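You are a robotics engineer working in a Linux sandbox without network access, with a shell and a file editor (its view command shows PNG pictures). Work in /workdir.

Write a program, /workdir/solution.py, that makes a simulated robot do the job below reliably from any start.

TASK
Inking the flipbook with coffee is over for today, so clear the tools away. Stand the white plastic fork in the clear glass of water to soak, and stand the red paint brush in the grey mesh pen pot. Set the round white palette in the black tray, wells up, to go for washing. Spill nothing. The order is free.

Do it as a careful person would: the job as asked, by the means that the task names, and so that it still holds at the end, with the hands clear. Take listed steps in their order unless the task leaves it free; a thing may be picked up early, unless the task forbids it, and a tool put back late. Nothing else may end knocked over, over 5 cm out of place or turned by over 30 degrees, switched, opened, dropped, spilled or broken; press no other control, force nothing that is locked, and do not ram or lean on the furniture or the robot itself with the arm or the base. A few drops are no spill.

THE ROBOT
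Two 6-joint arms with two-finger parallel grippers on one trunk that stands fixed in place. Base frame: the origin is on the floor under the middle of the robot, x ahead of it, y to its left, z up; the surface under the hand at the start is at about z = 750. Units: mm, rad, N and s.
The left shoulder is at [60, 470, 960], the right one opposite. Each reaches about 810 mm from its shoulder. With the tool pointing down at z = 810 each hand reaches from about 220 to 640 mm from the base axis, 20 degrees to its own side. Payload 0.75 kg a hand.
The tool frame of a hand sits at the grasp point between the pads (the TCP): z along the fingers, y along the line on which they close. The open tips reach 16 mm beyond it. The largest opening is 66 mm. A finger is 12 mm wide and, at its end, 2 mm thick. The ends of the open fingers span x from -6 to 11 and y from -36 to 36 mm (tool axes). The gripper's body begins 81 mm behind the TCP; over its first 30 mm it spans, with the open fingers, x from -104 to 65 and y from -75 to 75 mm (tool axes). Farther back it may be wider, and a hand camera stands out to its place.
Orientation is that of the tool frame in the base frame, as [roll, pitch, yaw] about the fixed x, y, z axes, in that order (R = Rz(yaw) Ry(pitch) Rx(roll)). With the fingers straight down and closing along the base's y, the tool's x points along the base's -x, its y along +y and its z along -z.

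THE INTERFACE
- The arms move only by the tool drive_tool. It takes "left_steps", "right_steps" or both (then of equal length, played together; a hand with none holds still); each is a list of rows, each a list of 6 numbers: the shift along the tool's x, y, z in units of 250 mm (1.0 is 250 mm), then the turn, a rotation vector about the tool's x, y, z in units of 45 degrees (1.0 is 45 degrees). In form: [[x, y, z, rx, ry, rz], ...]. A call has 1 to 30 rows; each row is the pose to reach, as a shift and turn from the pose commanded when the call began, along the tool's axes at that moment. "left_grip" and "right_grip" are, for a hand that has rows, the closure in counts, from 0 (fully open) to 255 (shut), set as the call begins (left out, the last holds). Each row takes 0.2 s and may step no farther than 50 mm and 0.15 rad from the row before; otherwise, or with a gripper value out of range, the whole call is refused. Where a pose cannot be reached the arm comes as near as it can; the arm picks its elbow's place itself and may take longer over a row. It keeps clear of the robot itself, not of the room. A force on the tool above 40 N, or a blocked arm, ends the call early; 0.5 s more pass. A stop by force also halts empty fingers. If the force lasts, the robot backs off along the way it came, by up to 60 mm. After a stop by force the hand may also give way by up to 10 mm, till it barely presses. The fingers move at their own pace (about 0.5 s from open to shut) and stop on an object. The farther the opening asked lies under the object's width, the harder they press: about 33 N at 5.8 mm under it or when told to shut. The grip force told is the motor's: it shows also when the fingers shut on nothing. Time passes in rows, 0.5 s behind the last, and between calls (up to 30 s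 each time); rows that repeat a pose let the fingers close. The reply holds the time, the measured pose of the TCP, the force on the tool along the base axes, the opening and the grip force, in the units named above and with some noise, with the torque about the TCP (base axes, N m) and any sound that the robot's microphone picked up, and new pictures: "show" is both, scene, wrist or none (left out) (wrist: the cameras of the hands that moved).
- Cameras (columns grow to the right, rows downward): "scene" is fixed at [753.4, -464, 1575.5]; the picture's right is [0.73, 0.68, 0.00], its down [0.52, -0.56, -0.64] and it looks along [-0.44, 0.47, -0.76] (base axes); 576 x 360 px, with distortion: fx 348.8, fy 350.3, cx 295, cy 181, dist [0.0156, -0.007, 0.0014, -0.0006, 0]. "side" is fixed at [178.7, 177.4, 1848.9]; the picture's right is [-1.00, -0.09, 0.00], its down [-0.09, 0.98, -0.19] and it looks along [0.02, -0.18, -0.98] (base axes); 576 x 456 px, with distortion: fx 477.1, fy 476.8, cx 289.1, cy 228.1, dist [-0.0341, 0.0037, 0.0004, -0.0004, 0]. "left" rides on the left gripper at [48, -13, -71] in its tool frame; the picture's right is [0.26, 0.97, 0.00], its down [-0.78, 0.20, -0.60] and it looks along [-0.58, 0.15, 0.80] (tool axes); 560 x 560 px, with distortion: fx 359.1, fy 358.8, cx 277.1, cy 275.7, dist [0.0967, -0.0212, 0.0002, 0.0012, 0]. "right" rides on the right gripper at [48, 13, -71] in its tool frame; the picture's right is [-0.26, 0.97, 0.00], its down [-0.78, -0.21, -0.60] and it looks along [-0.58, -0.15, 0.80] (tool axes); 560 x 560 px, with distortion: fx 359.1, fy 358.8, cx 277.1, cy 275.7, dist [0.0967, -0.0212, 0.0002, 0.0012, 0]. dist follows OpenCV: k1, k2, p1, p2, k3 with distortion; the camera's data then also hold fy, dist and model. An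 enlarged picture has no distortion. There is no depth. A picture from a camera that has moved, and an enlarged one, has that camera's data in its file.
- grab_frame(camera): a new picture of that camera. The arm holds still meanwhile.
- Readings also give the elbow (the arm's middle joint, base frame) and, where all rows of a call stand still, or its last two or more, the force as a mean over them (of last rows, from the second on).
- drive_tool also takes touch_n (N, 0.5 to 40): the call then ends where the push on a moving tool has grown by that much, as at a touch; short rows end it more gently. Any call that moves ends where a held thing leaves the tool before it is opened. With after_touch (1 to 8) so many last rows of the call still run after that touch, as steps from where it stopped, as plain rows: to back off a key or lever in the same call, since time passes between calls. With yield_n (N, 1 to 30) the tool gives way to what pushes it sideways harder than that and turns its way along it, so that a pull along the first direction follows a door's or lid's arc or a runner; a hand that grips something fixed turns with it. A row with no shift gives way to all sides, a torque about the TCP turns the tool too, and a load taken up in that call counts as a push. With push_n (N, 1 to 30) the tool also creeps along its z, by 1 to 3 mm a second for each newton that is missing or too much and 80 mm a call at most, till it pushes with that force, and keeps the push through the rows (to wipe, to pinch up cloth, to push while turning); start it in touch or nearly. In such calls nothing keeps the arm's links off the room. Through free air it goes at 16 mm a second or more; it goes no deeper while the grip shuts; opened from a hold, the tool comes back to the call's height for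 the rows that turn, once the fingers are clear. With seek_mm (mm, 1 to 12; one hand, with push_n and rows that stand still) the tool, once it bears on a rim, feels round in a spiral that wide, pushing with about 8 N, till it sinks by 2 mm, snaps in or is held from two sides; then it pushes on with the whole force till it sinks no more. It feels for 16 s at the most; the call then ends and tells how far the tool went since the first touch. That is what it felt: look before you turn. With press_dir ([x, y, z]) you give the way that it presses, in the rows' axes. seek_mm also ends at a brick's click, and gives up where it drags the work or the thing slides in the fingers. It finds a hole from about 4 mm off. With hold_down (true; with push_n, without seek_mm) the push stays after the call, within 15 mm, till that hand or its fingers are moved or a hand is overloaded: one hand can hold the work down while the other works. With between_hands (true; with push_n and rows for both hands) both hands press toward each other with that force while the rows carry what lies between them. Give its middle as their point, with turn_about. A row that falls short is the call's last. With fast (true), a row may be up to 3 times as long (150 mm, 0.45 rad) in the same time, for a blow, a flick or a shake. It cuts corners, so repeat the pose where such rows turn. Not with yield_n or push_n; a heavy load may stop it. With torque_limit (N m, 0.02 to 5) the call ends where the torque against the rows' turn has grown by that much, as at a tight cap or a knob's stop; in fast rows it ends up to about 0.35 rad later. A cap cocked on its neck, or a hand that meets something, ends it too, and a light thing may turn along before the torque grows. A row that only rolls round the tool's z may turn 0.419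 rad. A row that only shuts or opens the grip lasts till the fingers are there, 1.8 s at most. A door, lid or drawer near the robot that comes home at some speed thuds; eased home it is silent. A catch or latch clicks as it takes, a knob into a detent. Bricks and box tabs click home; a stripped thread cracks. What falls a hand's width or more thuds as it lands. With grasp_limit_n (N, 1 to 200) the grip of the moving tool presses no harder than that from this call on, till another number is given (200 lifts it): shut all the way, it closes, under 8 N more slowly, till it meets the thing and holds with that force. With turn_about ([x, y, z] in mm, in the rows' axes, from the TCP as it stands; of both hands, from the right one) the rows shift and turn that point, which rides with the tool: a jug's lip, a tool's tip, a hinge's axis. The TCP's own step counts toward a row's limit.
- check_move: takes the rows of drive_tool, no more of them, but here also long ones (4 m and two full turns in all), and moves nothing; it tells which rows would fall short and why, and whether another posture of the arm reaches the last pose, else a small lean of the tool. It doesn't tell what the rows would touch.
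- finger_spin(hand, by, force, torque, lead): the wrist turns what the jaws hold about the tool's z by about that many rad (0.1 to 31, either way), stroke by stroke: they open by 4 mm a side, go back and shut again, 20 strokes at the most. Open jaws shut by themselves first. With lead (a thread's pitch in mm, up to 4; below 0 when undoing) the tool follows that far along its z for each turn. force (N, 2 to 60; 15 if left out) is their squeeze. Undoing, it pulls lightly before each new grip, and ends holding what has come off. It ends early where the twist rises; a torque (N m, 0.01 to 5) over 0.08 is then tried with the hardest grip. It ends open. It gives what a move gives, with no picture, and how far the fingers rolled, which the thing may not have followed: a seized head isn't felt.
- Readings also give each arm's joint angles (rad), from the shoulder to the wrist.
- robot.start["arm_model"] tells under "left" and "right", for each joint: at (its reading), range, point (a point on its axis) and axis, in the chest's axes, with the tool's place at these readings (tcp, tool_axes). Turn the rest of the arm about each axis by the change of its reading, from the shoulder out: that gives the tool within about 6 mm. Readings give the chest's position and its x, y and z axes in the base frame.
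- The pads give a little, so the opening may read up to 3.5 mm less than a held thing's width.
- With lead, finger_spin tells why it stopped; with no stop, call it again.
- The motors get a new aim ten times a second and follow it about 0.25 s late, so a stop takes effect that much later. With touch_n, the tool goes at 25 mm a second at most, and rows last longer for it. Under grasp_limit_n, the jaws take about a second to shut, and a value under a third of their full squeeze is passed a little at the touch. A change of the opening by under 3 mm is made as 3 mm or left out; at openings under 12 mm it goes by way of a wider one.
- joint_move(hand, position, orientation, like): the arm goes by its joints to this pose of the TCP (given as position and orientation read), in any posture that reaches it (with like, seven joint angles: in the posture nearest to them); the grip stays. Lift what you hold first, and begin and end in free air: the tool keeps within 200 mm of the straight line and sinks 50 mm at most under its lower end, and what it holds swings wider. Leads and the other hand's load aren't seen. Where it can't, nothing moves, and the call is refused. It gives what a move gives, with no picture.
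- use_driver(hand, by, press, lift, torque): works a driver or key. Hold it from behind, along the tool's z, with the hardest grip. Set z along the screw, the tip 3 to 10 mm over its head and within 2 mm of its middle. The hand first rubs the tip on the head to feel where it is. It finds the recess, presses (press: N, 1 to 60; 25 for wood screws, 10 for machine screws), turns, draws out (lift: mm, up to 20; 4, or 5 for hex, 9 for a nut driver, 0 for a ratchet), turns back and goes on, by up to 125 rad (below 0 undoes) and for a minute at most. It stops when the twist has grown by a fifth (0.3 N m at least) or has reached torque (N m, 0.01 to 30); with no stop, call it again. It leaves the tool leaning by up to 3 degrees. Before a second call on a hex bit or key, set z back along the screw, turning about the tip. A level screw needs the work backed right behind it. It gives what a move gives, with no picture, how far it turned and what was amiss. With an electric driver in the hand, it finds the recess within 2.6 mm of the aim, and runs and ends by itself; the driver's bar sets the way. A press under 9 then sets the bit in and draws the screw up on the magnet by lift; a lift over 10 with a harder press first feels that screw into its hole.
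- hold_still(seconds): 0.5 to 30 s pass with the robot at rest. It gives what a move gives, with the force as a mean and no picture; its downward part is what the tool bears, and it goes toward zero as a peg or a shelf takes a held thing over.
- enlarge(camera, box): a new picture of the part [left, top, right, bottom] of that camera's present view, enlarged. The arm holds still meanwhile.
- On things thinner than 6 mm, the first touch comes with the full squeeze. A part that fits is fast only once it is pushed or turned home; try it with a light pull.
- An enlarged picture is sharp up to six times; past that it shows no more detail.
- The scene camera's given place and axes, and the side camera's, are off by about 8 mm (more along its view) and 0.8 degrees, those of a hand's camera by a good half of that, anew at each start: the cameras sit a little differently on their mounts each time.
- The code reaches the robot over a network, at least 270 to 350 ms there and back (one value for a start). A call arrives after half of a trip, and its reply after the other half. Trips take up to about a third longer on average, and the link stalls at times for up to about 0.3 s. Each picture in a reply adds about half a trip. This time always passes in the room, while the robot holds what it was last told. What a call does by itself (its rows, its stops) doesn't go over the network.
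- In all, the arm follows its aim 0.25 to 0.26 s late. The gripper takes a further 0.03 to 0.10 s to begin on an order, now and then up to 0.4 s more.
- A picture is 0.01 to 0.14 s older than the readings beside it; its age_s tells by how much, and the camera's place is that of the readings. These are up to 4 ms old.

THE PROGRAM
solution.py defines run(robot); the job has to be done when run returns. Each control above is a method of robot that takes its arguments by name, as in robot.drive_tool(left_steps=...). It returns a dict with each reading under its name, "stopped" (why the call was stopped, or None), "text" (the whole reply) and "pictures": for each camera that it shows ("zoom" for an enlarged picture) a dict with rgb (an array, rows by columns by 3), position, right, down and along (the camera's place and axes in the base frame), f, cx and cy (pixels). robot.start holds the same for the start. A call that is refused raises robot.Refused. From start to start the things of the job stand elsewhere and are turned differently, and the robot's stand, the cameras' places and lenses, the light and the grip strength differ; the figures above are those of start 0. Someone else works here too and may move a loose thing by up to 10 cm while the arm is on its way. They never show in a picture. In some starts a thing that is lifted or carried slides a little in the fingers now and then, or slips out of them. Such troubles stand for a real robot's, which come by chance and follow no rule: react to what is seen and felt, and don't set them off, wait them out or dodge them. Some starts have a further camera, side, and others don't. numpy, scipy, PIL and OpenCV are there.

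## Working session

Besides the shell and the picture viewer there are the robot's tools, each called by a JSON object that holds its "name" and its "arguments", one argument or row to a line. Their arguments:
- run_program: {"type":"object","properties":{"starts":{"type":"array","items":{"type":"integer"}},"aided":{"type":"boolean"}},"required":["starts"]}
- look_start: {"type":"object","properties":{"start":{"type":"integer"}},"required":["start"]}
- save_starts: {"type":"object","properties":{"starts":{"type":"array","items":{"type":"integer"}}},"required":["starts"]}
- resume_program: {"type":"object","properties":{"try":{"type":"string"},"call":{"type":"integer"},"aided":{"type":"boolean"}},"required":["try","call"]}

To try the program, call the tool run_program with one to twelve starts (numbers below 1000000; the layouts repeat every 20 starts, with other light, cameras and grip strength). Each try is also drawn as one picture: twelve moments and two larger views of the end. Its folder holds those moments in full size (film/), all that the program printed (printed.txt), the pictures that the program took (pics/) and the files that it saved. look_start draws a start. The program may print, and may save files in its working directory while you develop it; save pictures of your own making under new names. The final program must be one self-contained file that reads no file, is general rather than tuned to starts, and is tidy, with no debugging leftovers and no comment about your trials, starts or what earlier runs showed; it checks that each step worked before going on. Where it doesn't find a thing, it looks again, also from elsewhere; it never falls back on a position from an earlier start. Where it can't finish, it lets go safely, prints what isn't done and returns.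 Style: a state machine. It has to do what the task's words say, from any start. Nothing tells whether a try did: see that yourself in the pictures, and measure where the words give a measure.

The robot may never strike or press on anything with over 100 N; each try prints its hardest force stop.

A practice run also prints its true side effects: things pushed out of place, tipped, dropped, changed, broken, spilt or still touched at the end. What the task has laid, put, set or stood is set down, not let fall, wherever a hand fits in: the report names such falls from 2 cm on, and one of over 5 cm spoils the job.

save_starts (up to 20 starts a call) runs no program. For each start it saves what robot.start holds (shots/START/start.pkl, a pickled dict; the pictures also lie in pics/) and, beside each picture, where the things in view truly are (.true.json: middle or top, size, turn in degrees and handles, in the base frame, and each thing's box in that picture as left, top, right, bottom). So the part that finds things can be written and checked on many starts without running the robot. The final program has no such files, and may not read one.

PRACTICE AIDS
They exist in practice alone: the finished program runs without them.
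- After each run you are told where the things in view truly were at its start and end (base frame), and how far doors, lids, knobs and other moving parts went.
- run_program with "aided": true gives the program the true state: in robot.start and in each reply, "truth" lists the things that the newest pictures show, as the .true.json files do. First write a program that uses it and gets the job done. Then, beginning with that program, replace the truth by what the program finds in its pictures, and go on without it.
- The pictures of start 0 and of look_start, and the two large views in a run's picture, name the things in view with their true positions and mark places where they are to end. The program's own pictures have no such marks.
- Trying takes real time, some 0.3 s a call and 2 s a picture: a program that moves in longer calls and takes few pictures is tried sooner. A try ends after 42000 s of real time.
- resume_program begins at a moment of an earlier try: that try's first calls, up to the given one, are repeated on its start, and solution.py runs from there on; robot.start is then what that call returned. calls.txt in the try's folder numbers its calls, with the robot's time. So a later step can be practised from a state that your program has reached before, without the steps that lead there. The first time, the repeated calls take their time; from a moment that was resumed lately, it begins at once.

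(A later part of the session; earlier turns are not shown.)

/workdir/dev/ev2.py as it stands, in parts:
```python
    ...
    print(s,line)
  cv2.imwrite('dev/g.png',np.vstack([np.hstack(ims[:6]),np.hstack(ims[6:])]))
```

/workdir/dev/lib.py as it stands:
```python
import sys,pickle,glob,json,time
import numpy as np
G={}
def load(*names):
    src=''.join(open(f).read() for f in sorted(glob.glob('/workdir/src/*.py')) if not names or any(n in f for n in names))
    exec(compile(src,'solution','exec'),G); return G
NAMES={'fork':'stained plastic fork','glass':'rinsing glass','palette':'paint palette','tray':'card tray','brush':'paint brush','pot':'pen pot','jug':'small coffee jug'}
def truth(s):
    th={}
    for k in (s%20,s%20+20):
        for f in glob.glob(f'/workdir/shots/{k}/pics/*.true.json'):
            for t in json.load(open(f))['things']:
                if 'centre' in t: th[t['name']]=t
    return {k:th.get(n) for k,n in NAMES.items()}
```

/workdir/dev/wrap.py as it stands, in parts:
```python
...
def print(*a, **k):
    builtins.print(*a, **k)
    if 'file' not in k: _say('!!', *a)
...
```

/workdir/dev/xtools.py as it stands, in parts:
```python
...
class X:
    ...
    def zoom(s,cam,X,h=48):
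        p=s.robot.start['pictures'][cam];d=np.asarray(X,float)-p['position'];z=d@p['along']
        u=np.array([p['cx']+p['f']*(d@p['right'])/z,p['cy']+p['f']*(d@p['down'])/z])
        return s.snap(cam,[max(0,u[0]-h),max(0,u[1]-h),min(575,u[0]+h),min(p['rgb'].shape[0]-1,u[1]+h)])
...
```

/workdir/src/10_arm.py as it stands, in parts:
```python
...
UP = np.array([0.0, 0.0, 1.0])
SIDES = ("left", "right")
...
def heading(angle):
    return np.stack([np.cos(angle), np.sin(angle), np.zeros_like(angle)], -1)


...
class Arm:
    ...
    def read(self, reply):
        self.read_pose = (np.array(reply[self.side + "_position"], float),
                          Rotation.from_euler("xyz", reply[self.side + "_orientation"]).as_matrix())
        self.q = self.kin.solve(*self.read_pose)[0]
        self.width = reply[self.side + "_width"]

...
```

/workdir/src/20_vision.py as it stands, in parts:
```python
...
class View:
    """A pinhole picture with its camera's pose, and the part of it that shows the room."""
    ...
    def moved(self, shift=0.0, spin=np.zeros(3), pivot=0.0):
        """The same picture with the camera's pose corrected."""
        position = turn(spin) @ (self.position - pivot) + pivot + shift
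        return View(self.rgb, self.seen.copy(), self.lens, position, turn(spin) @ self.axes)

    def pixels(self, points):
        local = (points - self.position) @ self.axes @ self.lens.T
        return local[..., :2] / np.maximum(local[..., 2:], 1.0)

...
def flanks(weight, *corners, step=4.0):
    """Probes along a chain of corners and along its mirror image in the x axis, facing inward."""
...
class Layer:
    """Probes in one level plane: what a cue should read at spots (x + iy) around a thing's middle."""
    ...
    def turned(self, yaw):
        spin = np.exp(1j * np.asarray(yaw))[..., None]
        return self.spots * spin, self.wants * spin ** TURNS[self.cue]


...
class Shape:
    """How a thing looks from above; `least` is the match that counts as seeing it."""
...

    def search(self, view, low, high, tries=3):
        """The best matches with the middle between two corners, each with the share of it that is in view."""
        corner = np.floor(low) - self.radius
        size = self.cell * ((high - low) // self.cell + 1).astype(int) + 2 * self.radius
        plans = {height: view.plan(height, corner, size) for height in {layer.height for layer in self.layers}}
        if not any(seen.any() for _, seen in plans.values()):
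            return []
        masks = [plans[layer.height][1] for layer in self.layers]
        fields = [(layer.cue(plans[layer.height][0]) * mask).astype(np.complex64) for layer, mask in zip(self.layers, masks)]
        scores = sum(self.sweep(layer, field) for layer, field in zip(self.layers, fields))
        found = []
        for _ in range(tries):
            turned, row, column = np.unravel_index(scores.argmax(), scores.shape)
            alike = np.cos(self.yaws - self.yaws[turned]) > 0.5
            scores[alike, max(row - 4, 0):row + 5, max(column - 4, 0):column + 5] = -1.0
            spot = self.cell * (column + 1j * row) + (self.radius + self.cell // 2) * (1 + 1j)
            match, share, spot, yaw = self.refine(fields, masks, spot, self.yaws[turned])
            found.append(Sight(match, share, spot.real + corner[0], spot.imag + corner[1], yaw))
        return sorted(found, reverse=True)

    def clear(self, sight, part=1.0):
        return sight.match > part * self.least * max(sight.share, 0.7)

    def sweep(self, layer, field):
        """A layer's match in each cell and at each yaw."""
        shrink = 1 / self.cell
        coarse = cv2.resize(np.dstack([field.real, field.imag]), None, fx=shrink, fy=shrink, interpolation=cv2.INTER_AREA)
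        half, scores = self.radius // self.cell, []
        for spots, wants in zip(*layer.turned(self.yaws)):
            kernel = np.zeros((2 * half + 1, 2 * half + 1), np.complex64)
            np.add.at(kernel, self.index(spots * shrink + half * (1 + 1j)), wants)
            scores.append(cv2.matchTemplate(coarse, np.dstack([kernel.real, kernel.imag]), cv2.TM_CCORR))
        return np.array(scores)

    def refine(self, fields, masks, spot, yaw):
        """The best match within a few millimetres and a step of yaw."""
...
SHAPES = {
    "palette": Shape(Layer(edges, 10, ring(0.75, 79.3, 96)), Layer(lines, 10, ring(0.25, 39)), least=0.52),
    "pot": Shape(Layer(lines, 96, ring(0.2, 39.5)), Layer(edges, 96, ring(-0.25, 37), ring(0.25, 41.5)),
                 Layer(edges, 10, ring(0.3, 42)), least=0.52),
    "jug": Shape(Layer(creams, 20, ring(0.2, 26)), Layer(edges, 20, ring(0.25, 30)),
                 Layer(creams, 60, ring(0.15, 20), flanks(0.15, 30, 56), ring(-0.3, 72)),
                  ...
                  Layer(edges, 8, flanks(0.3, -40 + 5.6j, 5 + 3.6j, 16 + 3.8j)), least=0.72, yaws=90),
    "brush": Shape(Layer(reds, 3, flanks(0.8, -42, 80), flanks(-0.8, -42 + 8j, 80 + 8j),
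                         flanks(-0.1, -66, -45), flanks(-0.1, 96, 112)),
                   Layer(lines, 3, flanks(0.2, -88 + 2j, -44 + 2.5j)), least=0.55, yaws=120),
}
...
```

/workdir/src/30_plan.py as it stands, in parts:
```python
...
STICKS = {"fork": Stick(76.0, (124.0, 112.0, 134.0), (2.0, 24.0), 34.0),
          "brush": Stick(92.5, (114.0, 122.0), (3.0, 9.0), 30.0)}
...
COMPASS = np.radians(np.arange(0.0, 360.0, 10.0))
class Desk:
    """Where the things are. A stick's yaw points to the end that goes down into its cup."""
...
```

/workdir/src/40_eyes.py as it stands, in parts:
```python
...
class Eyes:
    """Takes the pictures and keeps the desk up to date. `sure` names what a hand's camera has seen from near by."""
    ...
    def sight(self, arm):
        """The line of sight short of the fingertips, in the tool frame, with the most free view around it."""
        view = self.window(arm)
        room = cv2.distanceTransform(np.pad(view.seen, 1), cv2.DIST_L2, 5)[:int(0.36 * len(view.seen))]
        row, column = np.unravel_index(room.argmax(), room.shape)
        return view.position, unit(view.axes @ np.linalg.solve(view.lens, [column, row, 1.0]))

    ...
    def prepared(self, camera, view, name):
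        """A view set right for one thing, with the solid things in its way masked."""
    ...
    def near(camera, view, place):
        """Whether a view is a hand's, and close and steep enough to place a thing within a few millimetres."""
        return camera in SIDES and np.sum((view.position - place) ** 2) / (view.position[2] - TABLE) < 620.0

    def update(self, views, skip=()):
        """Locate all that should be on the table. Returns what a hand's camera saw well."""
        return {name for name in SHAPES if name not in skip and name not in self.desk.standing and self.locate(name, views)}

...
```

```bash
cd /workdir; cut -c1-210 runs/012_start2/log.txt | head -60
```

```text
   0.0 #0 SURVEY 
  18.2 #12    see sc+si pal(-3,-16) pot(1,-17) jug(-10,-1) gla(-3,-15) tra(-2,-18) for(-3,-16/0) bru(3,-24/-1) unsure ['palette', 'pot', 'jug', 'glass', 'tray', 'fork', 'brush'] cpu 17.6
  18.2 #12 CALIBRATE 
 103.0 #30    skews {'left': array([-1. , -1.9,  0.4]), 'right': array([ 1.2,  2.6, -3.3])} misfit 2.4 [116, 115, 90, 99] [-0.1  1.2]
 103.0 #30 SEARCH ['palette', 'pot', 'jug', 'glass', 'tray', 'fork', 'brush']
 105.8 #36    see sc+si+le pal(-1,2)* jug(-8,17) gla(-1,3) for(-1,2/0) bru(3,10/-1) unsure ['pot', 'jug', 'glass', 'tray', 'fork', 'brush'] cpu 7.0
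 105.8 #36 SEARCH ['pot', 'jug', 'glass', 'tray', 'fork', 'brush']
 131.8 #43    see sc+si+ri pot(-2,12)* jug(-14,21)* unsure ['glass', 'tray', 'fork', 'brush'] cpu 6.7
 131.8 #43 SEARCH ['glass', 'tray', 'fork', 'brush']
 155.5 #51    see sc+si+le gla(6,5)* for(5,6/1)* bru(7,35/2)* unsure ['tray'] cpu 6.6
 155.5 #51 SEARCH ['tray']
 170.0 #56    see sc+si+le tra(2,-2)* bru(0,15/1) unsure ['brush'] cpu 6.4
 170.0 #56 SEARCH ['brush']
 185.0 #61    see sc+si+le pal(1,6)* for(4,5/1)* bru(5,1/-0)* unsure [] cpu 3.1
 185.0 #61 APPROACH brush right cost 0.4 pitch 20 twist 0 relay False L114.0
 211.6 #69    see sc+si+ri for(-12,1/1)* bru(-12,3/1)* unsure [] cpu 2.9
 227.0 #74    pin True [ 9. 25.] bru(-3,28/-179)
 244.3 #79    pin False [0. 0.] bru(-3,28/-179)
 244.3 #79 !! In 'approach': the brush is not under the hand.
 244.3 #79 RECOVER 
 251.1 #81 SEARCH ['brush']
 257.0 #87    see sc+si+ri jug(-15,25)* bru(-4,1/0)* unsure [] cpu 3.0
 257.0 #87 APPROACH brush right cost 0.5 pitch 20 twist 0 relay False L114.0
 275.9 #93    see sc+si+ri for(-11,2/1)* bru(-12,3/1)* unsure [] cpu 3.5
 293.3 #99    pin True [ 9. 26.] bru(-3,29/-179)
 301.7 #101    STOP stopped in row 3 (right hand): the force on the tool passed its limit at 40 N (the readings are from after the stop); the commanded pose is now the measured one None [442.5, -23.6, 824.0] [4
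 301.7 #101 !! In 'approach': the right arm stopped: stopped in row 3 (right hand): the force on the tool passed its limit at 40 N (the readings are from after the stop); the commanded pose is now the measured 
 301.7 #101 RECOVER 
 303.4 #102 SEARCH ['brush']
 313.0 #109    see sc+si+ri pot(-9,7)* bru(-13,2/1)* unsure [] cpu 3.0
 313.0 #109 APPROACH brush right cost 0.4 pitch 20 twist 0 relay False L114.0
 320.9 #114    see sc+si+ri for(-9,2/0)* bru(-10,3/1)* unsure [] cpu 3.0
 335.8 #119    pin True [ 7. 25.] bru(-3,28/-179)
 352.2 #124    pin False [0. 0.] bru(-3,28/-179)
 352.2 #124 !! In 'approach': the brush is not under the hand.
 352.2 #124 RECOVER 
 359.1 #126 SEARCH ['brush']
 365.1 #132    see sc+si+ri jug(-16,25)* bru(-4,-4/1)* unsure [] cpu 3.0
 365.1 #132 APPROACH brush right cost 0.5 pitch 12 twist 0 relay False L114.0
 383.3 #138    see sc+si+ri gla(15,-291) for(-14,2/1)* bru(-13,-2/1)* unsure ['glass'] cpu 3.4
 383.3 #138 SEARCH ['glass']
 393.1 #143    see sc+si+ri pot(-11,9)* gla(6,5) unsure ['glass'] cpu 7.1
 393.1 #143 SEARCH ['glass']
 393.1 #143 SURVEY 
 411.8 #153    see sc+si  unsure ['glass'] cpu 1.9
 427.0 #160    see sc+si+le gla(6,4)* for(5,5/1)* unsure [] cpu 6.4
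 427.0 #160 APPROACH brush right cost 0.4 pitch 12 twist 0 relay False L114.0
 457.1 #168    see sc+si+ri gla(-11,7)* for(-15,4/0)* bru(-14,4/2)* unsure [] cpu 2.9
 471.5 #173    pin True [11. 23.] bru(-3,27/-179)
 491.0 #178    pin False [0. 0.] bru(-3,27/-179)
 491.0 #178 !! In 'approach': the brush is not under the hand.
 491.0 #178 RECOVER 
 499.3 #180 SEARCH ['brush']
 506.3 #186    see sc+si+ri gla(16,-291) bru(-19,1/0)* unsure ['glass'] cpu 3.4
 506.3 #186 SEARCH ['glass']
 518.4 #191    see sc+si+ri  unsure ['glass'] cpu 3.1
 518.4 #191 SEARCH ['glass']
 518.4 #191 SURVEY 
 534.8 #201    see sc+si  unsure ['glass'] cpu 2.0
 547.4 #207    see sc+si+ri  unsure ['glass'] cpu 2.4
```

```bash
cd /workdir && cat > dev/evs.py <<'E'
from lib import *
g=load(); globals().update(g)
np.set_printoptions(precision=2,suppress=True,linewidth=200)
def events(run):
    return pickle.load(open(glob.glob(f'/workdir/runs/{run}*/events.pkl')[0],'rb'))
def unpack(p): return View(p[0].astype(np.float64),p[1].copy(),*p[2:])
def pic(v,size=420,label='',tint=True):
    im=(255*(v.rgb[...,::-1].clip(0,255)/255)**.7).astype(np.uint8)
    if tint: im[v.seen==0,0]=im[v.seen==0,0]//2+90
    im=np.ascontiguousarray(im);return im
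def mark(im,v,P,col=(0,255,0),r=1):
    for u in v.pixels(np.asarray(P,float)).reshape(-1,2):
        if np.abs(u).max()<5000: cv2.circle(im,(int(round(u[0])),int(round(u[1]))),r,col,-1)
def sheet(ims,cols=4,w=390,out='dev/g.png',labels=None):
    ims=[cv2.resize(i,None,fx=w/max(i.shape[:2]),fy=w/max(i.shape[:2]),interpolation=cv2.INTER_AREA) for i in ims]
    M=np.zeros((w*((len(ims)+cols-1)//cols),w*cols,3),np.uint8)
    for k,i in enumerate(ims):
        if labels: cv2.putText(i,str(labels[k]),(4,14),0,.45,(0,255,255),1)
        M[k//cols*w:k//cols*w+i.shape[0],k%cols*w:k%cols*w+i.shape[1]]=i
    cv2.imwrite(out,M)
E
cat > dev/t1.py <<'E'
from evs import *
E=[e for e in events('012_start2') if e['kind']=='pinpoint']
print([(k,e['name'],e['ok']) for k,e in enumerate(E)])
ims=[];L=[]
for k in (0,1,5,len(E)-1,len(E)-3,[k for k,e in enumerate(E) if e['name']=='fork'][0]):
    e=E[k];v=unpack(e['view']);ims.append(pic(v));L.append((k,e['name']))
    sp=e['before'][:2];S=SHAPES[e['name']]
    print(k,e['name'],v.position,[(r,)+tuple(np.round(s[:2],2).tolist()) for r in range(-12,13,6) for s in S.search(v.moved(r*UP),sp-22,sp+22,1)])
sheet(ims,3,500,labels=L)
E
python dev/t1.py; grep -n "STOP\|touch\|shut\|inhand\|standing" runs/012_start2/log.txt | cut -c1-60,150-330 | head -3;  grep  "touch\|shut\|inhand\|standing" runs/012_start2/log.txt | cut -c1-200
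```

```text
[(0, 'brush', True), (1, 'brush', False), (2, 'brush', True), (3, 'brush', True), (4, 'brush', False), (5, 'brush', True), (6, 'brush', False), (7, 'brush', False), (8, 'brush', False), (9, 'brush', False), (10, 'palette', False), (11, 'palette', False), (12, 'palette', False), (13, 'palette', False), (14, 'palette', False), (15, 'palette', False), (16, 'palette', False), (17, 'fork', True), (18, 'fork', True)]
0 brush [ 424.85 -119.97  849.6 ] [(-12, 0.73, 0.92), (-6, 0.74, 0.92), (0, 0.75, 0.94), (6, 0.79, 0.94), (12, 0.81, 0.94)]
1 brush [413.2   26.06 830.88] [(-12, 0.2, 0.19), (-6, 0.21, 0.22), (0, 0.23, 0.23), (6, 0.26, 0.25), (12, 0.28, 0.27)]
5 brush [ 424.43 -119.78  848.51] [(-12, 0.64, 0.78), (-6, 0.72, 0.89), (0, 0.75, 0.92), (6, 0.76, 0.98), (12, 0.78, 0.95)]
18 fork [478.64 163.24 866.96] [(-12, 0.85, 1.0), (-6, 0.93, 1.0), (0, 0.94, 1.0), (6, 0.92, 1.0), (12, 0.86, 1.0)]
16 palette [535.04 117.94 825.11] [(-12, 0.16, 0.22), (-6, 0.19, 0.27), (0, 0.24, 0.3), (6, 0.23, 0.35), (12, 0.24, 0.43)]
17 fork [475.84 171.23 866.22] [(-12, 0.86, 1.0), (-6, 0.92, 1.0), (0, 0.93, 1.0), (6, 0.91, 1.0), (12, 0.85, 1.0)]
26: 301.7 #101    STOP stopped in row 3 (right hand): the foanded pose is now the measured one None [442.5, -23.6, 824.0] [4.3 4.3 2.6] w 29.9
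166:1421.6 #566    touch dz -0.1 xy [1.  0.1] F [ 0.7 -0.1 1
167:1424.9 #568    shut w 11.2 moved [-0.4  0.3  0.4]
1421.6 #566    touch dz -0.1 xy [1.  0.1] F [ 0.7 -0.1 13.2]
1424.9 #568    shut w 11.2 moved [-0.4  0.3  0.4]
1427.4 #570    inhand carry_stick fork true-model [-2.6 -0.9  2.4] tilt 1 model 1 yaw 92.0 age 0
1454.2 #582    inhand stand fork true-model [-5.5 -6.2  3.2] tilt 64 model 65 yaw 36.0 age 0
1476.1 #594    standing fork [340.5 120.6 823.6] ([338.0, 106.0, 821.0], 52)
```

View /workdir/dev/g.png

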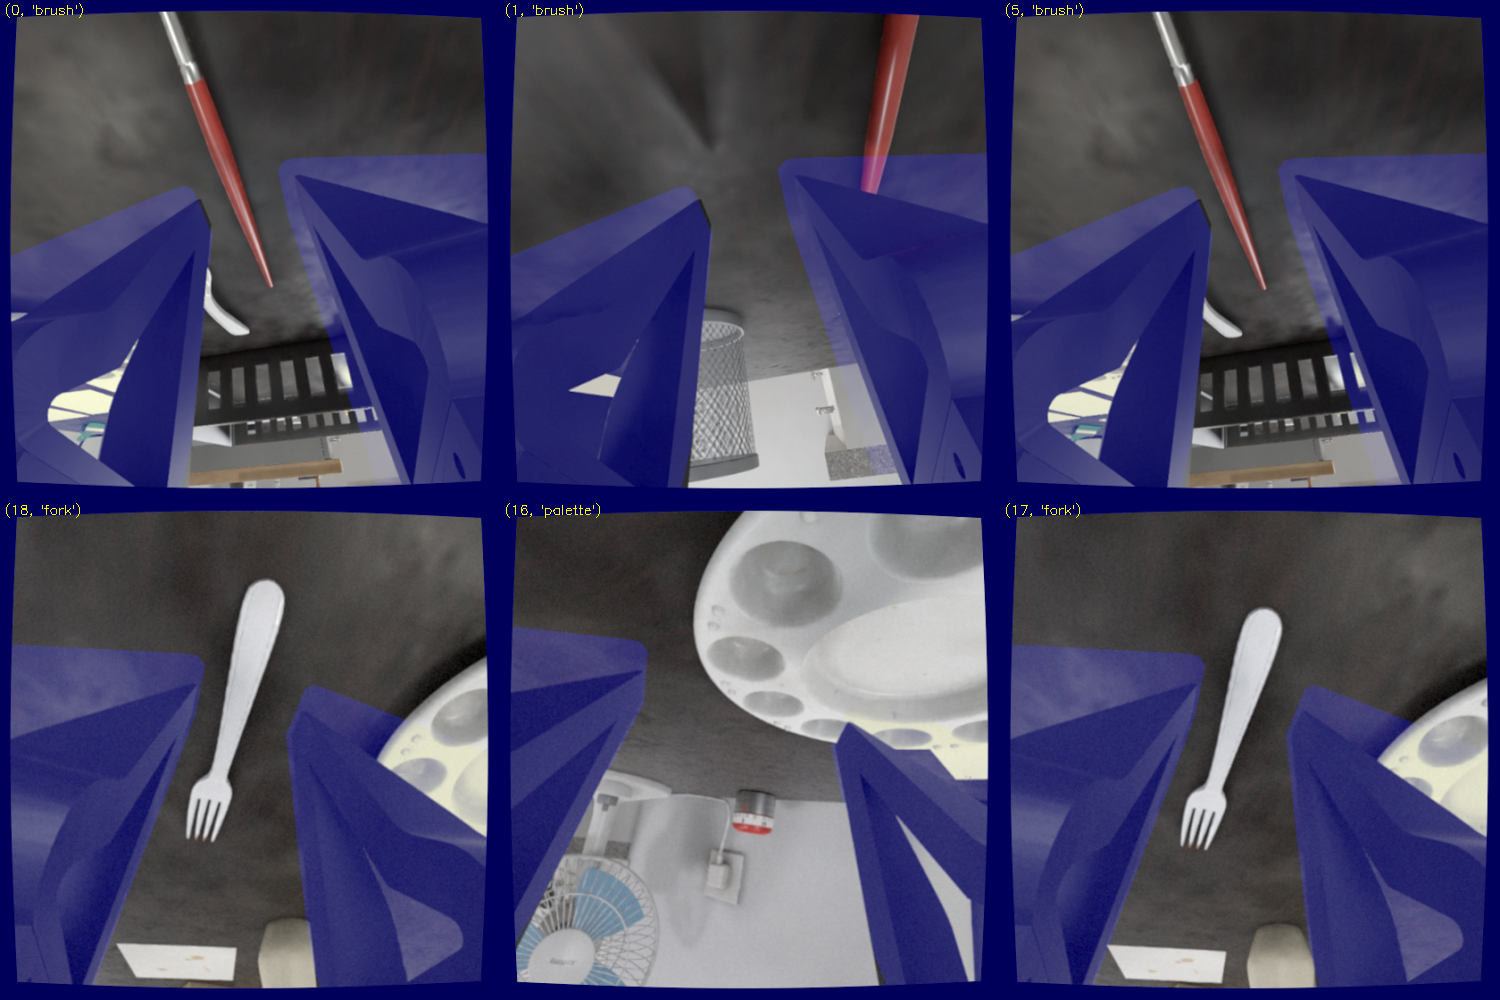

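```bash
cd /workdir && cat >> dev/evs.py <<'E'
def tpose(e,n):
    t=e['truth'][n];c=np.array([*t['centre'][:2],750.])
    if n=='jug': c+=[-6,14,0]
    return c,np.radians(t['yaw']+180*(n=='fork')+90*(n=='tray'))*(n in STICKS or n in('tray','jug'))
def eyes_of(e):
    y=Eyes.__new__(Eyes);y.desk=Desk();y.desk.places=dict(e['places']);y.desk.yaws=dict(e['yaws']);y.desk.standing=dict(e.get('standing',{}))
    y.sure=set(e.get('sure',()));y.errors={c:dict(v) for c,v in e.get('errors',{}).items()};return y
E
cat > dev/t1.py <<'E'
from evs import *
E=[e for e in events('012_start2') if e['kind']=='update']
ims=[];L=[]
for e in E:
    y=eyes_of(e);line='%4.0f'%e['t']
    for c,p in e['views'].items():
        v=unpack(p);pl,_=tpose(e,'glass');w=y.prepared(c,v,'glass')
        s=SHAPES['glass'].search(w,pl[:2]-25,pl[:2]+25,1)
        if s and c in SIDES and s[0].share>.6: 
            line+=' | %s %.2f v%.2f near%d'%(c[:2],s[0].match,s[0].share,Eyes.near(c,v,pl))
            if s[0].match<.4*s[0].share+.03 and len(ims)<6:
                im=pic(w);mark(im,v,pl+39.5*heading(COMPASS)+91*UP);ims.append(im);L.append('%.0f %.2f'%(e['t'],s[0].match))
    if '|' in line: print(line,end=' ;')
print([(c,p[0].shape,round(p[2][0,0]/np.linalg.norm(p[3]-[450,0,750]),2)) for e in E[:3] for c,p in e['views'].items()])
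sheet(ims,3,500,labels=L)
E
python dev/t1.py; python -c "
import cv2,glob
print({cv2.imread(f).shape for f in sorted(glob.glob('runs/012_start2/pics/*zoom.png'))[:20]})"
```

```text
 156 | le 0.64 v1.00 near1 ; 427 | le 0.66 v1.00 near1 ; 457 | ri 0.35 v0.66 near1 ; 518 | ri 0.43 v1.00 near1 ; 699 | le 0.54 v1.00 near1 ; 725 | ri 0.55 v0.86 near1 ; 771 | ri 0.46 v0.73 near1 ; 818 | ri 0.45 v0.73 near1 ;1350 | le 0.35 v1.00 near1 ;1364 | le 0.63 v1.00 near1 ;1377 | le 0.44 v1.00 near1 ;1442 | le 0.71 v1.00 near1 ;1476 | le 0.64 v1.00 near1 ;[('scene', (592, 1030, 3), np.float64(1.09)), ('side', (814, 1035, 3), np.float64(0.86)), ('scene', (534, 576, 3), np.float64(1.13)), ('side', (641, 578, 3), np.float64(0.86)), ('left', (560, 560, 3), np.float64(0.95)), ('scene', (358, 576, 3), np.float64(0.74)), ('side', (710, 577, 3), np.float64(0.89)), ('right', (560, 560, 3), np.float64(0.88))]
{(454, 576, 3), (358, 576, 3)}
```

View /workdir/dev/g.png

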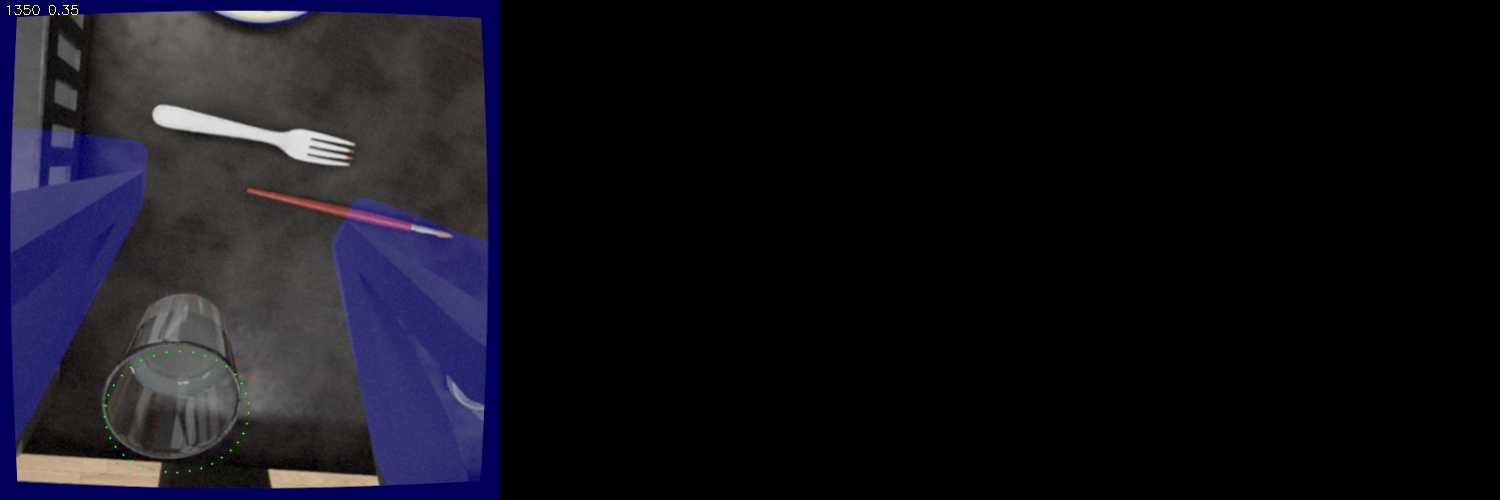

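```bash
cd /workdir && python - <<'E'
p='src/20_vision.py';s=open(p).read()
s=s.replace('''    def search(self, view, low, high, tries=3):
        """The best matches with the middle between two corners, each with the share of it that is in view."""
''','''    def search(self, view, low, high, tries=3, yaw=None):
        """The best matches with the middle between two corners, and near a yaw if given, each with its share in view."""
        yaws = self.yaws if yaw is None else self.yaws[np.cos(self.yaws - yaw) > 0.96]
''')
s=s.replace("self.sweep(layer, field) for","self.sweep(layer, field, yaws) for")
s=s.replace('''            alike = np.cos(self.yaws - self.yaws[turned]) > 0.5''','''            alike = np.cos(yaws - yaws[turned]) > 0.5''')
s=s.replace('''            match, share, spot, yaw = self.refine(fields, masks, spot, self.yaws[turned])''','''            match, share, spot, yaw = self.refine(fields, masks, spot, yaws[turned])''')
s=s.replace("def sweep(self, layer, field):","def sweep(self, layer, field, yaws):").replace("zip(*layer.turned(self.yaws))","zip(*layer.turned(yaws))")
s=s.replace('''    def clear(self, sight, part=1.0):
        return sight.match > part * self.least * max(sight.share, 0.7)
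''','''    def worth(self, sight):
        return sight.match - self.least * sight.share

    def clear(self, sight, share=0.7):
        """Whether a match counts, if at least this share of the thing has to be in view."""
        return sight.match > self.least * max(sight.share, share)
''')
s=s.replace('''    "brush": Shape(Layer(reds, 3, flanks(0.8, -42, 80), flanks(-0.8, -42 + 8j, 80 + 8j),
                         flanks(-0.1, -66, -45), flanks(-0.1, 96, 112)),
                   Layer(lines, 3, flanks(0.2, -88 + 2j, -44 + 2.5j)), least=0.55, yaws=120),''','''    "brush": Shape(Layer(reds, 3, flanks(0.6, -30, 86), flanks(-0.6, -42 + 8j, 80 + 8j), flanks(-0.1, 95, 110),
                         flanks(0.2, -42, -30, step=1.5), flanks(-0.3, -56, -43, step=1.5)),
                   Layer(lines, 3, flanks(0.2, -88 + 2j, -44 + 2.5j)), least=0.55, yaws=120),''')
open(p,'w').write(s)
E
cat > dev/t1.py <<'E'
from evs import *
E=events('012_start2');S=SHAPES['brush']
out=[]
for e in E:
    if e['kind']=='update' and e['t']<520: vs=e['views']
    elif e['kind']=='pinpoint' and e['name']=='brush': vs={'pin':e['view']}
    else: continue
    pl,yaw=tpose(e,'brush')
    for c,p in vs.items():
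        v=unpack(p);a=S.search(v,pl[:2]-45,pl[:2]+45,1,yaw);b=S.search(v,pl[:2]-45,pl[:2]+45,1,yaw+np.pi)
        if a and a[0].share>.55 and (c not in('scene','side') or e['t']<140): out.append('%s %.2f/%.2f r%.2f al%.0f'%(c[:2],a[0].match,a[0].share,b[0].match,(np.array(a[0][2:4])-pl[:2])@heading(yaw)[:2]))
print(' | '.join(out))
E
python dev/t1.py; cat dev/ev1.py | head -30; python dev/ev1.py brush
```

```text
sc 0.92/1.00 r0.77 al-27 | si 0.84/1.00 r0.64 al-23 | sc 0.93/1.00 r0.77 al-27 | si 0.90/1.00 r0.72 al-23 | sc 0.85/1.00 r0.69 al-27 | si 0.84/0.99 r0.66 al-23 | le 0.87/0.97 r0.70 al1 | ri 0.92/1.00 r0.74 al-0 | pi 0.73/0.93 r0.65 al2 | ri 0.84/0.89 r0.77 al-2 | ri 0.93/1.00 r0.75 al-0 | pi 0.73/0.93 r0.64 al2 | ri 0.96/0.95 r0.76 al-0 | ri 0.94/1.00 r0.75 al1 | pi 0.73/0.93 r0.65 al2 | ri 0.77/0.79 r0.73 al-3 | ri 0.91/0.93 r0.75 al-0 | ri 0.93/0.95 r0.76 al1 | pi 0.75/0.93 r0.67 al2 | pi 0.06/0.64 r0.07 al16 | ri 0.83/0.84 r0.69 al3
from lib import *
g=load('10_','20_'); globals().update(g)
names=sys.argv[1].split(',')
for name in names:
  print('==',name)
  for s in (0,1,2,3,5,6,7,8,9,10):
    D=pickle.load(open(f'runs/010_start{s}/log.pkl','rb'));L=D['log'];T=truth(s)[name] or dict(centre=[560+50*(truth(s)['tray']['centre'][0]>400),truth(s)['tray']['centre'][1]-470],yaw=-65);line=f'{s:2d}'
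    for v in (View.joined([e['pic'] for e in L[:4]]),View.joined([e['pic'] for e in L[4:8]])):
        if name=='glass':
            c=SHAPES['pot'].search(v,np.array([200,-450.]),np.array([720,520.]))[0];sp=ring(44)[0]+c[2]+1j*c[3]
            v.hide(np.array([(p.real,p.imag,z) for p in sp for z in(750,850)]))
        t=time.time();r=SHAPES[name].search(v,np.array([200,-450.]),np.array([720,520.]),tries=5);t=time.time()-t
        d=lambda c:np.hypot(c[2]-T['centre'][0],c[3]-T['centre'][1])
        good=[c for c in r if d(c)<45];bad=[c for c in r if d(c)>=45]
        c=good[0] if good else None
        line+=' | '+('%.2f v%.2f (%4.0f %4.0f %4.0f)'%(c[0],c[1],c[2]-T['centre'][0],c[3]-T['centre'][1],(np.degrees(c[4])-T['yaw']+180)%360-180) if c else '   none                    ')+(' false %.2f (%4.0f %4.0f)'%(bad[0][0],bad[0][2],bad[0][3]) if bad else ' '*23)
    print(line,'%.1fs'%t)
== brush
 0 | 0.83 v1.00 (  -5    4   -1) false 0.66 ( 484 -298) | 0.85 v1.00 (  -5    4    0) false 0.63 ( 484 -295) 1.6s
 1 | 0.88 v1.00 (   2   16    0) false 0.73 ( 656 -185) | 0.87 v1.00 ( -27    5    0)                        1.7s
 2 | 0.92 v1.00 (   3  -27   -1)                        | 0.84 v1.00 (  -2  -23   -1)                        1.7s
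 3 | 0.90 v1.00 ( -12   20    2)                        | 0.88 v1.00 (   1   10    1)                        1.8s
 5 | 0.61 v1.00 (   6    0    1) false 0.37 ( 476  -67) | 0.92 v1.00 ( -18    5    0)                        1.7s
 6 | 0.86 v1.00 ( -13   14    1) false 0.76 ( 429 -149) | 0.84 v1.00 (   4    7    1) false 0.64 ( 446 -150) 1.5s
 7 | 0.92 v1.00 (   2    1   -1) false 0.71 ( 429 -322) | 0.92 v1.00 ( -13    0    0)                        1.5s
 8 | 0.91 v1.00 (  13  -17    1) false 0.76 ( 346 -248) | 0.77 v1.00 (   7    7    0) false 0.52 ( 348 -225) 1.6s
 9 | 0.79 v1.00 (   0  -12    1) false 0.59 ( 408 -331) | 0.92 v1.00 (  19   -3    0) false 0.75 ( 425 -325) 1.7s
10 | 0.88 v1.00 (   1   24    0)                        | 0.84 v1.00 (   3    3   -0)                        1.8s
```

```bash
cd /workdir && ls && wc -l src/*.py && cat src/0*.py src/10_arm.py src/15_hand.py
```

```text
dev
pics
runs
shots
solution.py
src
start0
  220 src/10_arm.py
   33 src/15_hand.py
  286 src/20_vision.py
  287 src/30_plan.py
  156 src/40_eyes.py
  338 src/50_job.py
 1320 total
from collections import namedtuple

import cv2
import numpy as np
from scipy.optimize import least_squares
from scipy.spatial.transform import Rotation

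TABLE = 750.0
UP = np.array([0.0, 0.0, 1.0])
SIDES = ("left", "right")
WIDE_OPEN = 66.0


class Trouble(Exception):
    """A step did not go as planned."""


# ---------------------------------------------------------------- geometry

def turn(vector):
    """Rotation matrix (or matrices) of a rotation vector."""
    vector = np.asarray(vector, float)
    return Rotation.from_rotvec(vector.reshape(-1, 3)).as_matrix().reshape(vector.shape + (3,))


def about(axis, angle):
    """Rotation about base axis 0, 1 or 2; the angle may be an array."""
    return turn(np.multiply.outer(angle, np.eye(3)[axis]))


def turn_vector(matrix):
    return Rotation.from_matrix(matrix).as_rotvec()


def heading(angle):
    return np.stack([np.cos(angle), np.sin(angle), np.zeros_like(angle)], -1)


def unit(vector):
    return vector / np.linalg.norm(vector, axis=-1, keepdims=True)


def hand_axes(yaw, pitch=0.0, roll=0.0):
    """Tool axes with the camera facing `yaw` and the fingers swung from the vertical toward it by `pitch`."""
    return about(2, yaw) @ about(1, -pitch) @ about(0, roll) @ np.diag([-1.0, 1.0, -1.0])


# ---------------------------------------------------------------- the arms

class Kinematics:
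    """Closed-form kinematics of one arm, sized from the robot's own model."""

    FLANGE = np.array([[0.0, 0.0, 1.0], [0.0, 1.0, 0.0], [-1.0, 0.0, 0.0]])
    REACH = 580.0

    def __init__(self, start, side):
        model = start["arm_model"][side]
        points = np.array(model["point"])
        upper = points[3] - points[1]
        self.sign = 1.0 if side == "right" else -1.0
        self.shoulder = points[1] + start["chest position"]
        self.upper = np.linalg.norm(upper)
        self.fore = np.linalg.norm(points[5] - points[3])
        self.hand = np.linalg.norm(model["tcp"] - points[5])
        self.crook = np.arctan2(upper @ heading(self.sign * model["at"][0]), upper[2]) - model["at"][1]
        self.low, self.high = np.delete(model["range"], 2, 0).T + [[0.15], [-0.15]]
        self.low[3:5], self.high[3] = (-2.2, 0.3), 2.2

    def links(self, q):
        """Elbow, wrist, TCP and tool axes for joint angles q."""
        q = np.moveaxis(np.asarray(q), -1, 0)
        waist = about(2, self.sign * q[0])
        elbow = self.shoulder + self.upper * (waist @ about(1, q[1] + self.crook))[..., 2]
        forearm = waist @ about(1, q[1] + q[2] - np.pi / 2)
        wrist = elbow + self.fore * forearm[..., 0]
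        axes = forearm @ about(0, self.sign * q[3]) @ about(1, q[4]) @ about(0, self.sign * q[5]) @ self.FLANGE
        return elbow, wrist, wrist + self.hand * axes[..., 2], axes

    def pose(self, q):
        return self.links(q)[2:]

    def solve(self, place, axes):
        """Joint angles for a pose (or poses), and by how many rad they keep inside their limits."""
        wrist = place - self.hand * axes[..., 2] - self.shoulder
        axes = np.broadcast_to(axes, wrist.shape + (3,))
        span = np.linalg.norm(wrist, axis=-1)
        a, b, c = self.upper, self.fore, np.clip(span, 100.0, self.upper + self.fore - 1.0)
        waist = np.arctan2(wrist[..., 1], wrist[..., 0])
        shoulder = (np.arctan2(np.hypot(wrist[..., 0], wrist[..., 1]), wrist[..., 2])
                    - np.arccos((a * a + c * c - b * b) / (2 * a * c)) - self.crook)
        elbow = np.arccos((c * c - a * a - b * b) / (2 * a * b)) + self.crook
        forearm = about(2, waist) @ about(1, shoulder + elbow - np.pi / 2)
        m = np.swapaxes(forearm, -1, -2) @ axes @ self.FLANGE.T
        q = np.stack([self.sign * waist, shoulder, elbow,
                      self.sign * np.arctan2(m[..., 1, 0], -m[..., 2, 0]),
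                      np.arccos(np.clip(m[..., 0, 0], -1, 1)),
                      self.sign * np.arctan2(m[..., 0, 1], m[..., 0, 2])], -1)
        room = np.minimum(q - self.low, self.high - q).min(-1)
        return q, np.minimum(room, (self.REACH - span) / 100.0)


class Arm:
    """One arm. It leads each joint by its friction and sag, and corrects for the error of its readings."""

    FRICTION = np.array([0.002, 0.018, 0.007, 0.003, 0.003, 0.003])
    FOREARM = np.array([[0, 0, -35], [25, 0, -20], [-25, 0, -20], [0, 25, -20], [0, -25, -20]])

    def __init__(self, robot, side):
        self.robot, self.side = robot, side
        self.kin = Kinematics(robot.start, side)
        self.skew = np.zeros(3)
        self.sag = np.zeros(6)
        self.way = np.zeros(6)
        self.load = ()
        self.read(robot.start)
        self.aim = self.read_pose

    def read(self, reply):
        self.read_pose = (np.array(reply[self.side + "_position"], float),
                          Rotation.from_euler("xyz", reply[self.side + "_orientation"]).as_matrix())
        self.q = self.kin.solve(*self.read_pose)[0]
        self.width = reply[self.side + "_width"]

    @property
    def place(self):
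        return self.read_pose[0]

    @property
    def axes(self):
        return turn(self.skew) @ self.read_pose[1]

    def solve(self, place, axes):
        return self.kin.solve(place, turn(-self.skew) @ axes)

    def pose(self, q):
        place, axes = self.kin.pose(q)
        return place, turn(self.skew) @ axes

    def within_reach(self, place, axes):
        """The place, drawn toward the shoulder as far as the arm's length demands."""
        wrist = place - self.kin.hand * (turn(-self.skew) @ axes)[..., 2] - self.kin.shoulder
        most = np.sqrt(np.maximum(self.kin.REACH ** 2 - wrist[..., 2:] ** 2, 0))
        return place - wrist * [1, 1, 0] * np.maximum(1 - most / np.linalg.norm(wrist[..., :2], axis=-1, keepdims=True), 0)

    @property
    def outline(self):
        return self.hand(self.width, *self.load)

    def hand(self, opening, *load):
        """Points on the hand and on its load, in the tool frame."""
        return np.vstack(hand_parts(self.side, opening) + load)

    def body(self, q, points):
        """These tool-frame points and the forearm's underside in the base frame, for joint angles q."""
        elbow, wrist = self.kin.links(q)[:2]
        forearm = np.linspace(wrist, elbow, 9, axis=-2)
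        return np.concatenate([carried(points, *self.pose(q))] + [forearm + side for side in self.FOREARM], -2)

    def send(self, poses, **options):
        """Command these poses, one a row."""
        for first in range(0, len(poses), 30):
            part = poses[first:first + 30]
            place, axes = self.aim
            rows = [np.r_[axes.T @ (p - place) / 250.0, turn_vector(axes.T @ r) / (np.pi / 4)].tolist()
                    for p, r in part]
            reply = self.robot.drive_tool(**{self.side + "_steps": rows}, **options)
            self.read(reply)
            self.aim = part[-1]
            if reply["stopped"]:
                self.aim, self.way = self.read_pose, np.zeros(6)
                raise Trouble(f"the {self.side} arm stopped: {reply['stopped']}")

    def follow(self, path, free=True):
        """Go through these joint angles. In free air the lag that is left tells the sag."""
        poses, last = [], self.q
        for q in path:
            self.way, last = np.where(np.abs(q - last) > 3e-4, np.sign(q - last), self.way), q
            poses += self.rows_to(poses[-1] if poses else self.aim, self.kin.pose(q + self.sag + self.way * self.FRICTION))
        self.send(poses + poses[-1:])
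        if free:
            self.sag = np.clip(self.sag + path[-1] - self.q, -0.04, 0.04)

    @staticmethod
    def rows_to(start, end, step=45.0, swing=0.14):
        """Poses along the straight way from start to end, no farther apart than step and swing."""
        shift, spin = end[0] - start[0], turn_vector(end[1] @ start[1].T)
        count = int(max(np.linalg.norm(shift) / step, np.linalg.norm(spin) / swing)) + 1
        return [(start[0] + shift * k / count, turn(spin * k / count) @ start[1]) for k in range(1, count + 1)]

    def glide(self, place, axes=None, step=15.0, free=True):
        """Go along a straight line."""
        poses = self.rows_to((self.place, self.axes), (place, self.axes if axes is None else axes), step, 0.08)
        self.follow([self.solve(*pose)[0] for pose in poses], free)

    def settle(self, place, axes, step=15.0):
        """Go along a straight line and trim what is left of the error."""
        for _ in range(3):
            self.glide(place, axes, step)
            if np.linalg.norm(self.place - place) < 2.0:
                return

    def swing(self, path, pace=0.11):
        """Go along a path of joint angles, easing in and out."""
        steps = np.abs(np.diff(path, axis=0))
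        way = np.r_[0, np.maximum(np.linalg.norm(steps, axis=1), 2 * np.linalg.norm(steps[:, :3], axis=1)).cumsum()]
        if way[-1] > 0.02:
            stations = way[-1] * (1 - np.cos(np.linspace(0, np.pi, int(1.4 * way[-1] / pace) + 3)[1:])) / 2
            self.follow(np.column_stack([np.interp(stations, way, joint) for joint in path.T]))

    def touch_down(self, place, axes, doubt=11.0):
        """Feel for a surface that should stop the TCP at this place. Returns the place at which it does."""
        self.settle(place + doubt * UP, axes, 6.0)
        for depth in np.arange(3.0 - doubt, doubt + 9.0, 3.0):
            self.glide(place - depth * UP, axes, free=False)
            if self.place[2] - (place[2] - depth) > 4.0:
                return np.append(place[:2], self.place[2])
        raise Trouble("no surface was felt under the hand")

    def grip(self, opening):
        self.send([self.aim] * 4, **{self.side + "_grip": int(round(255 * (1 - opening / WIDE_OPEN)))})


def loft(*sections, step=14.0):
    """Points on the edges of a body that runs through rectangular sections (z, x from, x to, y from, y to)."""
    points = []
    for a, b in zip(sections, sections[1:]):
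        for z, x0, x1, y0, y1 in np.linspace(a, b, int(abs(b[0] - a[0]) / step) + 2):
            xs, ys = (np.linspace(p, q, int(abs(q - p) / step) + 2) for p, q in ((x0, x1), (y0, y1)))
            points += [(x, y, z) for x in xs for y in ys if x in xs[[0, -1]] or y in ys[[0, -1]]]
    return np.array(points)


FINGER = loft((16, -6, 11, 0, 3), (-40, -24, 28, 6, 27), (-72, -18, 24, 7, 27))
CAMERA = loft((-70, 43, 60, 4, 25), (-82, 41, 66, 2, 27), (-94, 25, 62, 4, 25), step=26)
PALM = (loft((-78, -21, 21, -75, 75), (-108, -23, 23, -75, 75), step=19),
        loft((-100, -106, -72, -22, 22), (-145, -108, -30, -22, 22), step=26),
        loft((-106, -40, 35, -35, 35), (-230, -40, 35, -35, 35), step=40))


def hand_parts(side, opening):
    """The two fingers and the other parts of a hand, as points in its tool frame."""
    finger = FINGER + [0, opening / 2, 0]
    return (finger, finger * [1, -1, 1], CAMERA * [1, 1 if side == "right" else -1, 1]) + PALM


def carried(points, place, axes):
    """Tool-frame points in the base frame, for one pose or many."""
    return points @ np.swapaxes(axes, -1, -2) + place[..., None, :]


def tip_depth(pitch):
    """How far the fingertips reach below the TCP."""
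    return 16 * np.cos(pitch) + 6 * np.abs(np.sin(pitch))cat: 'src/0*.py': No such file or directory
```

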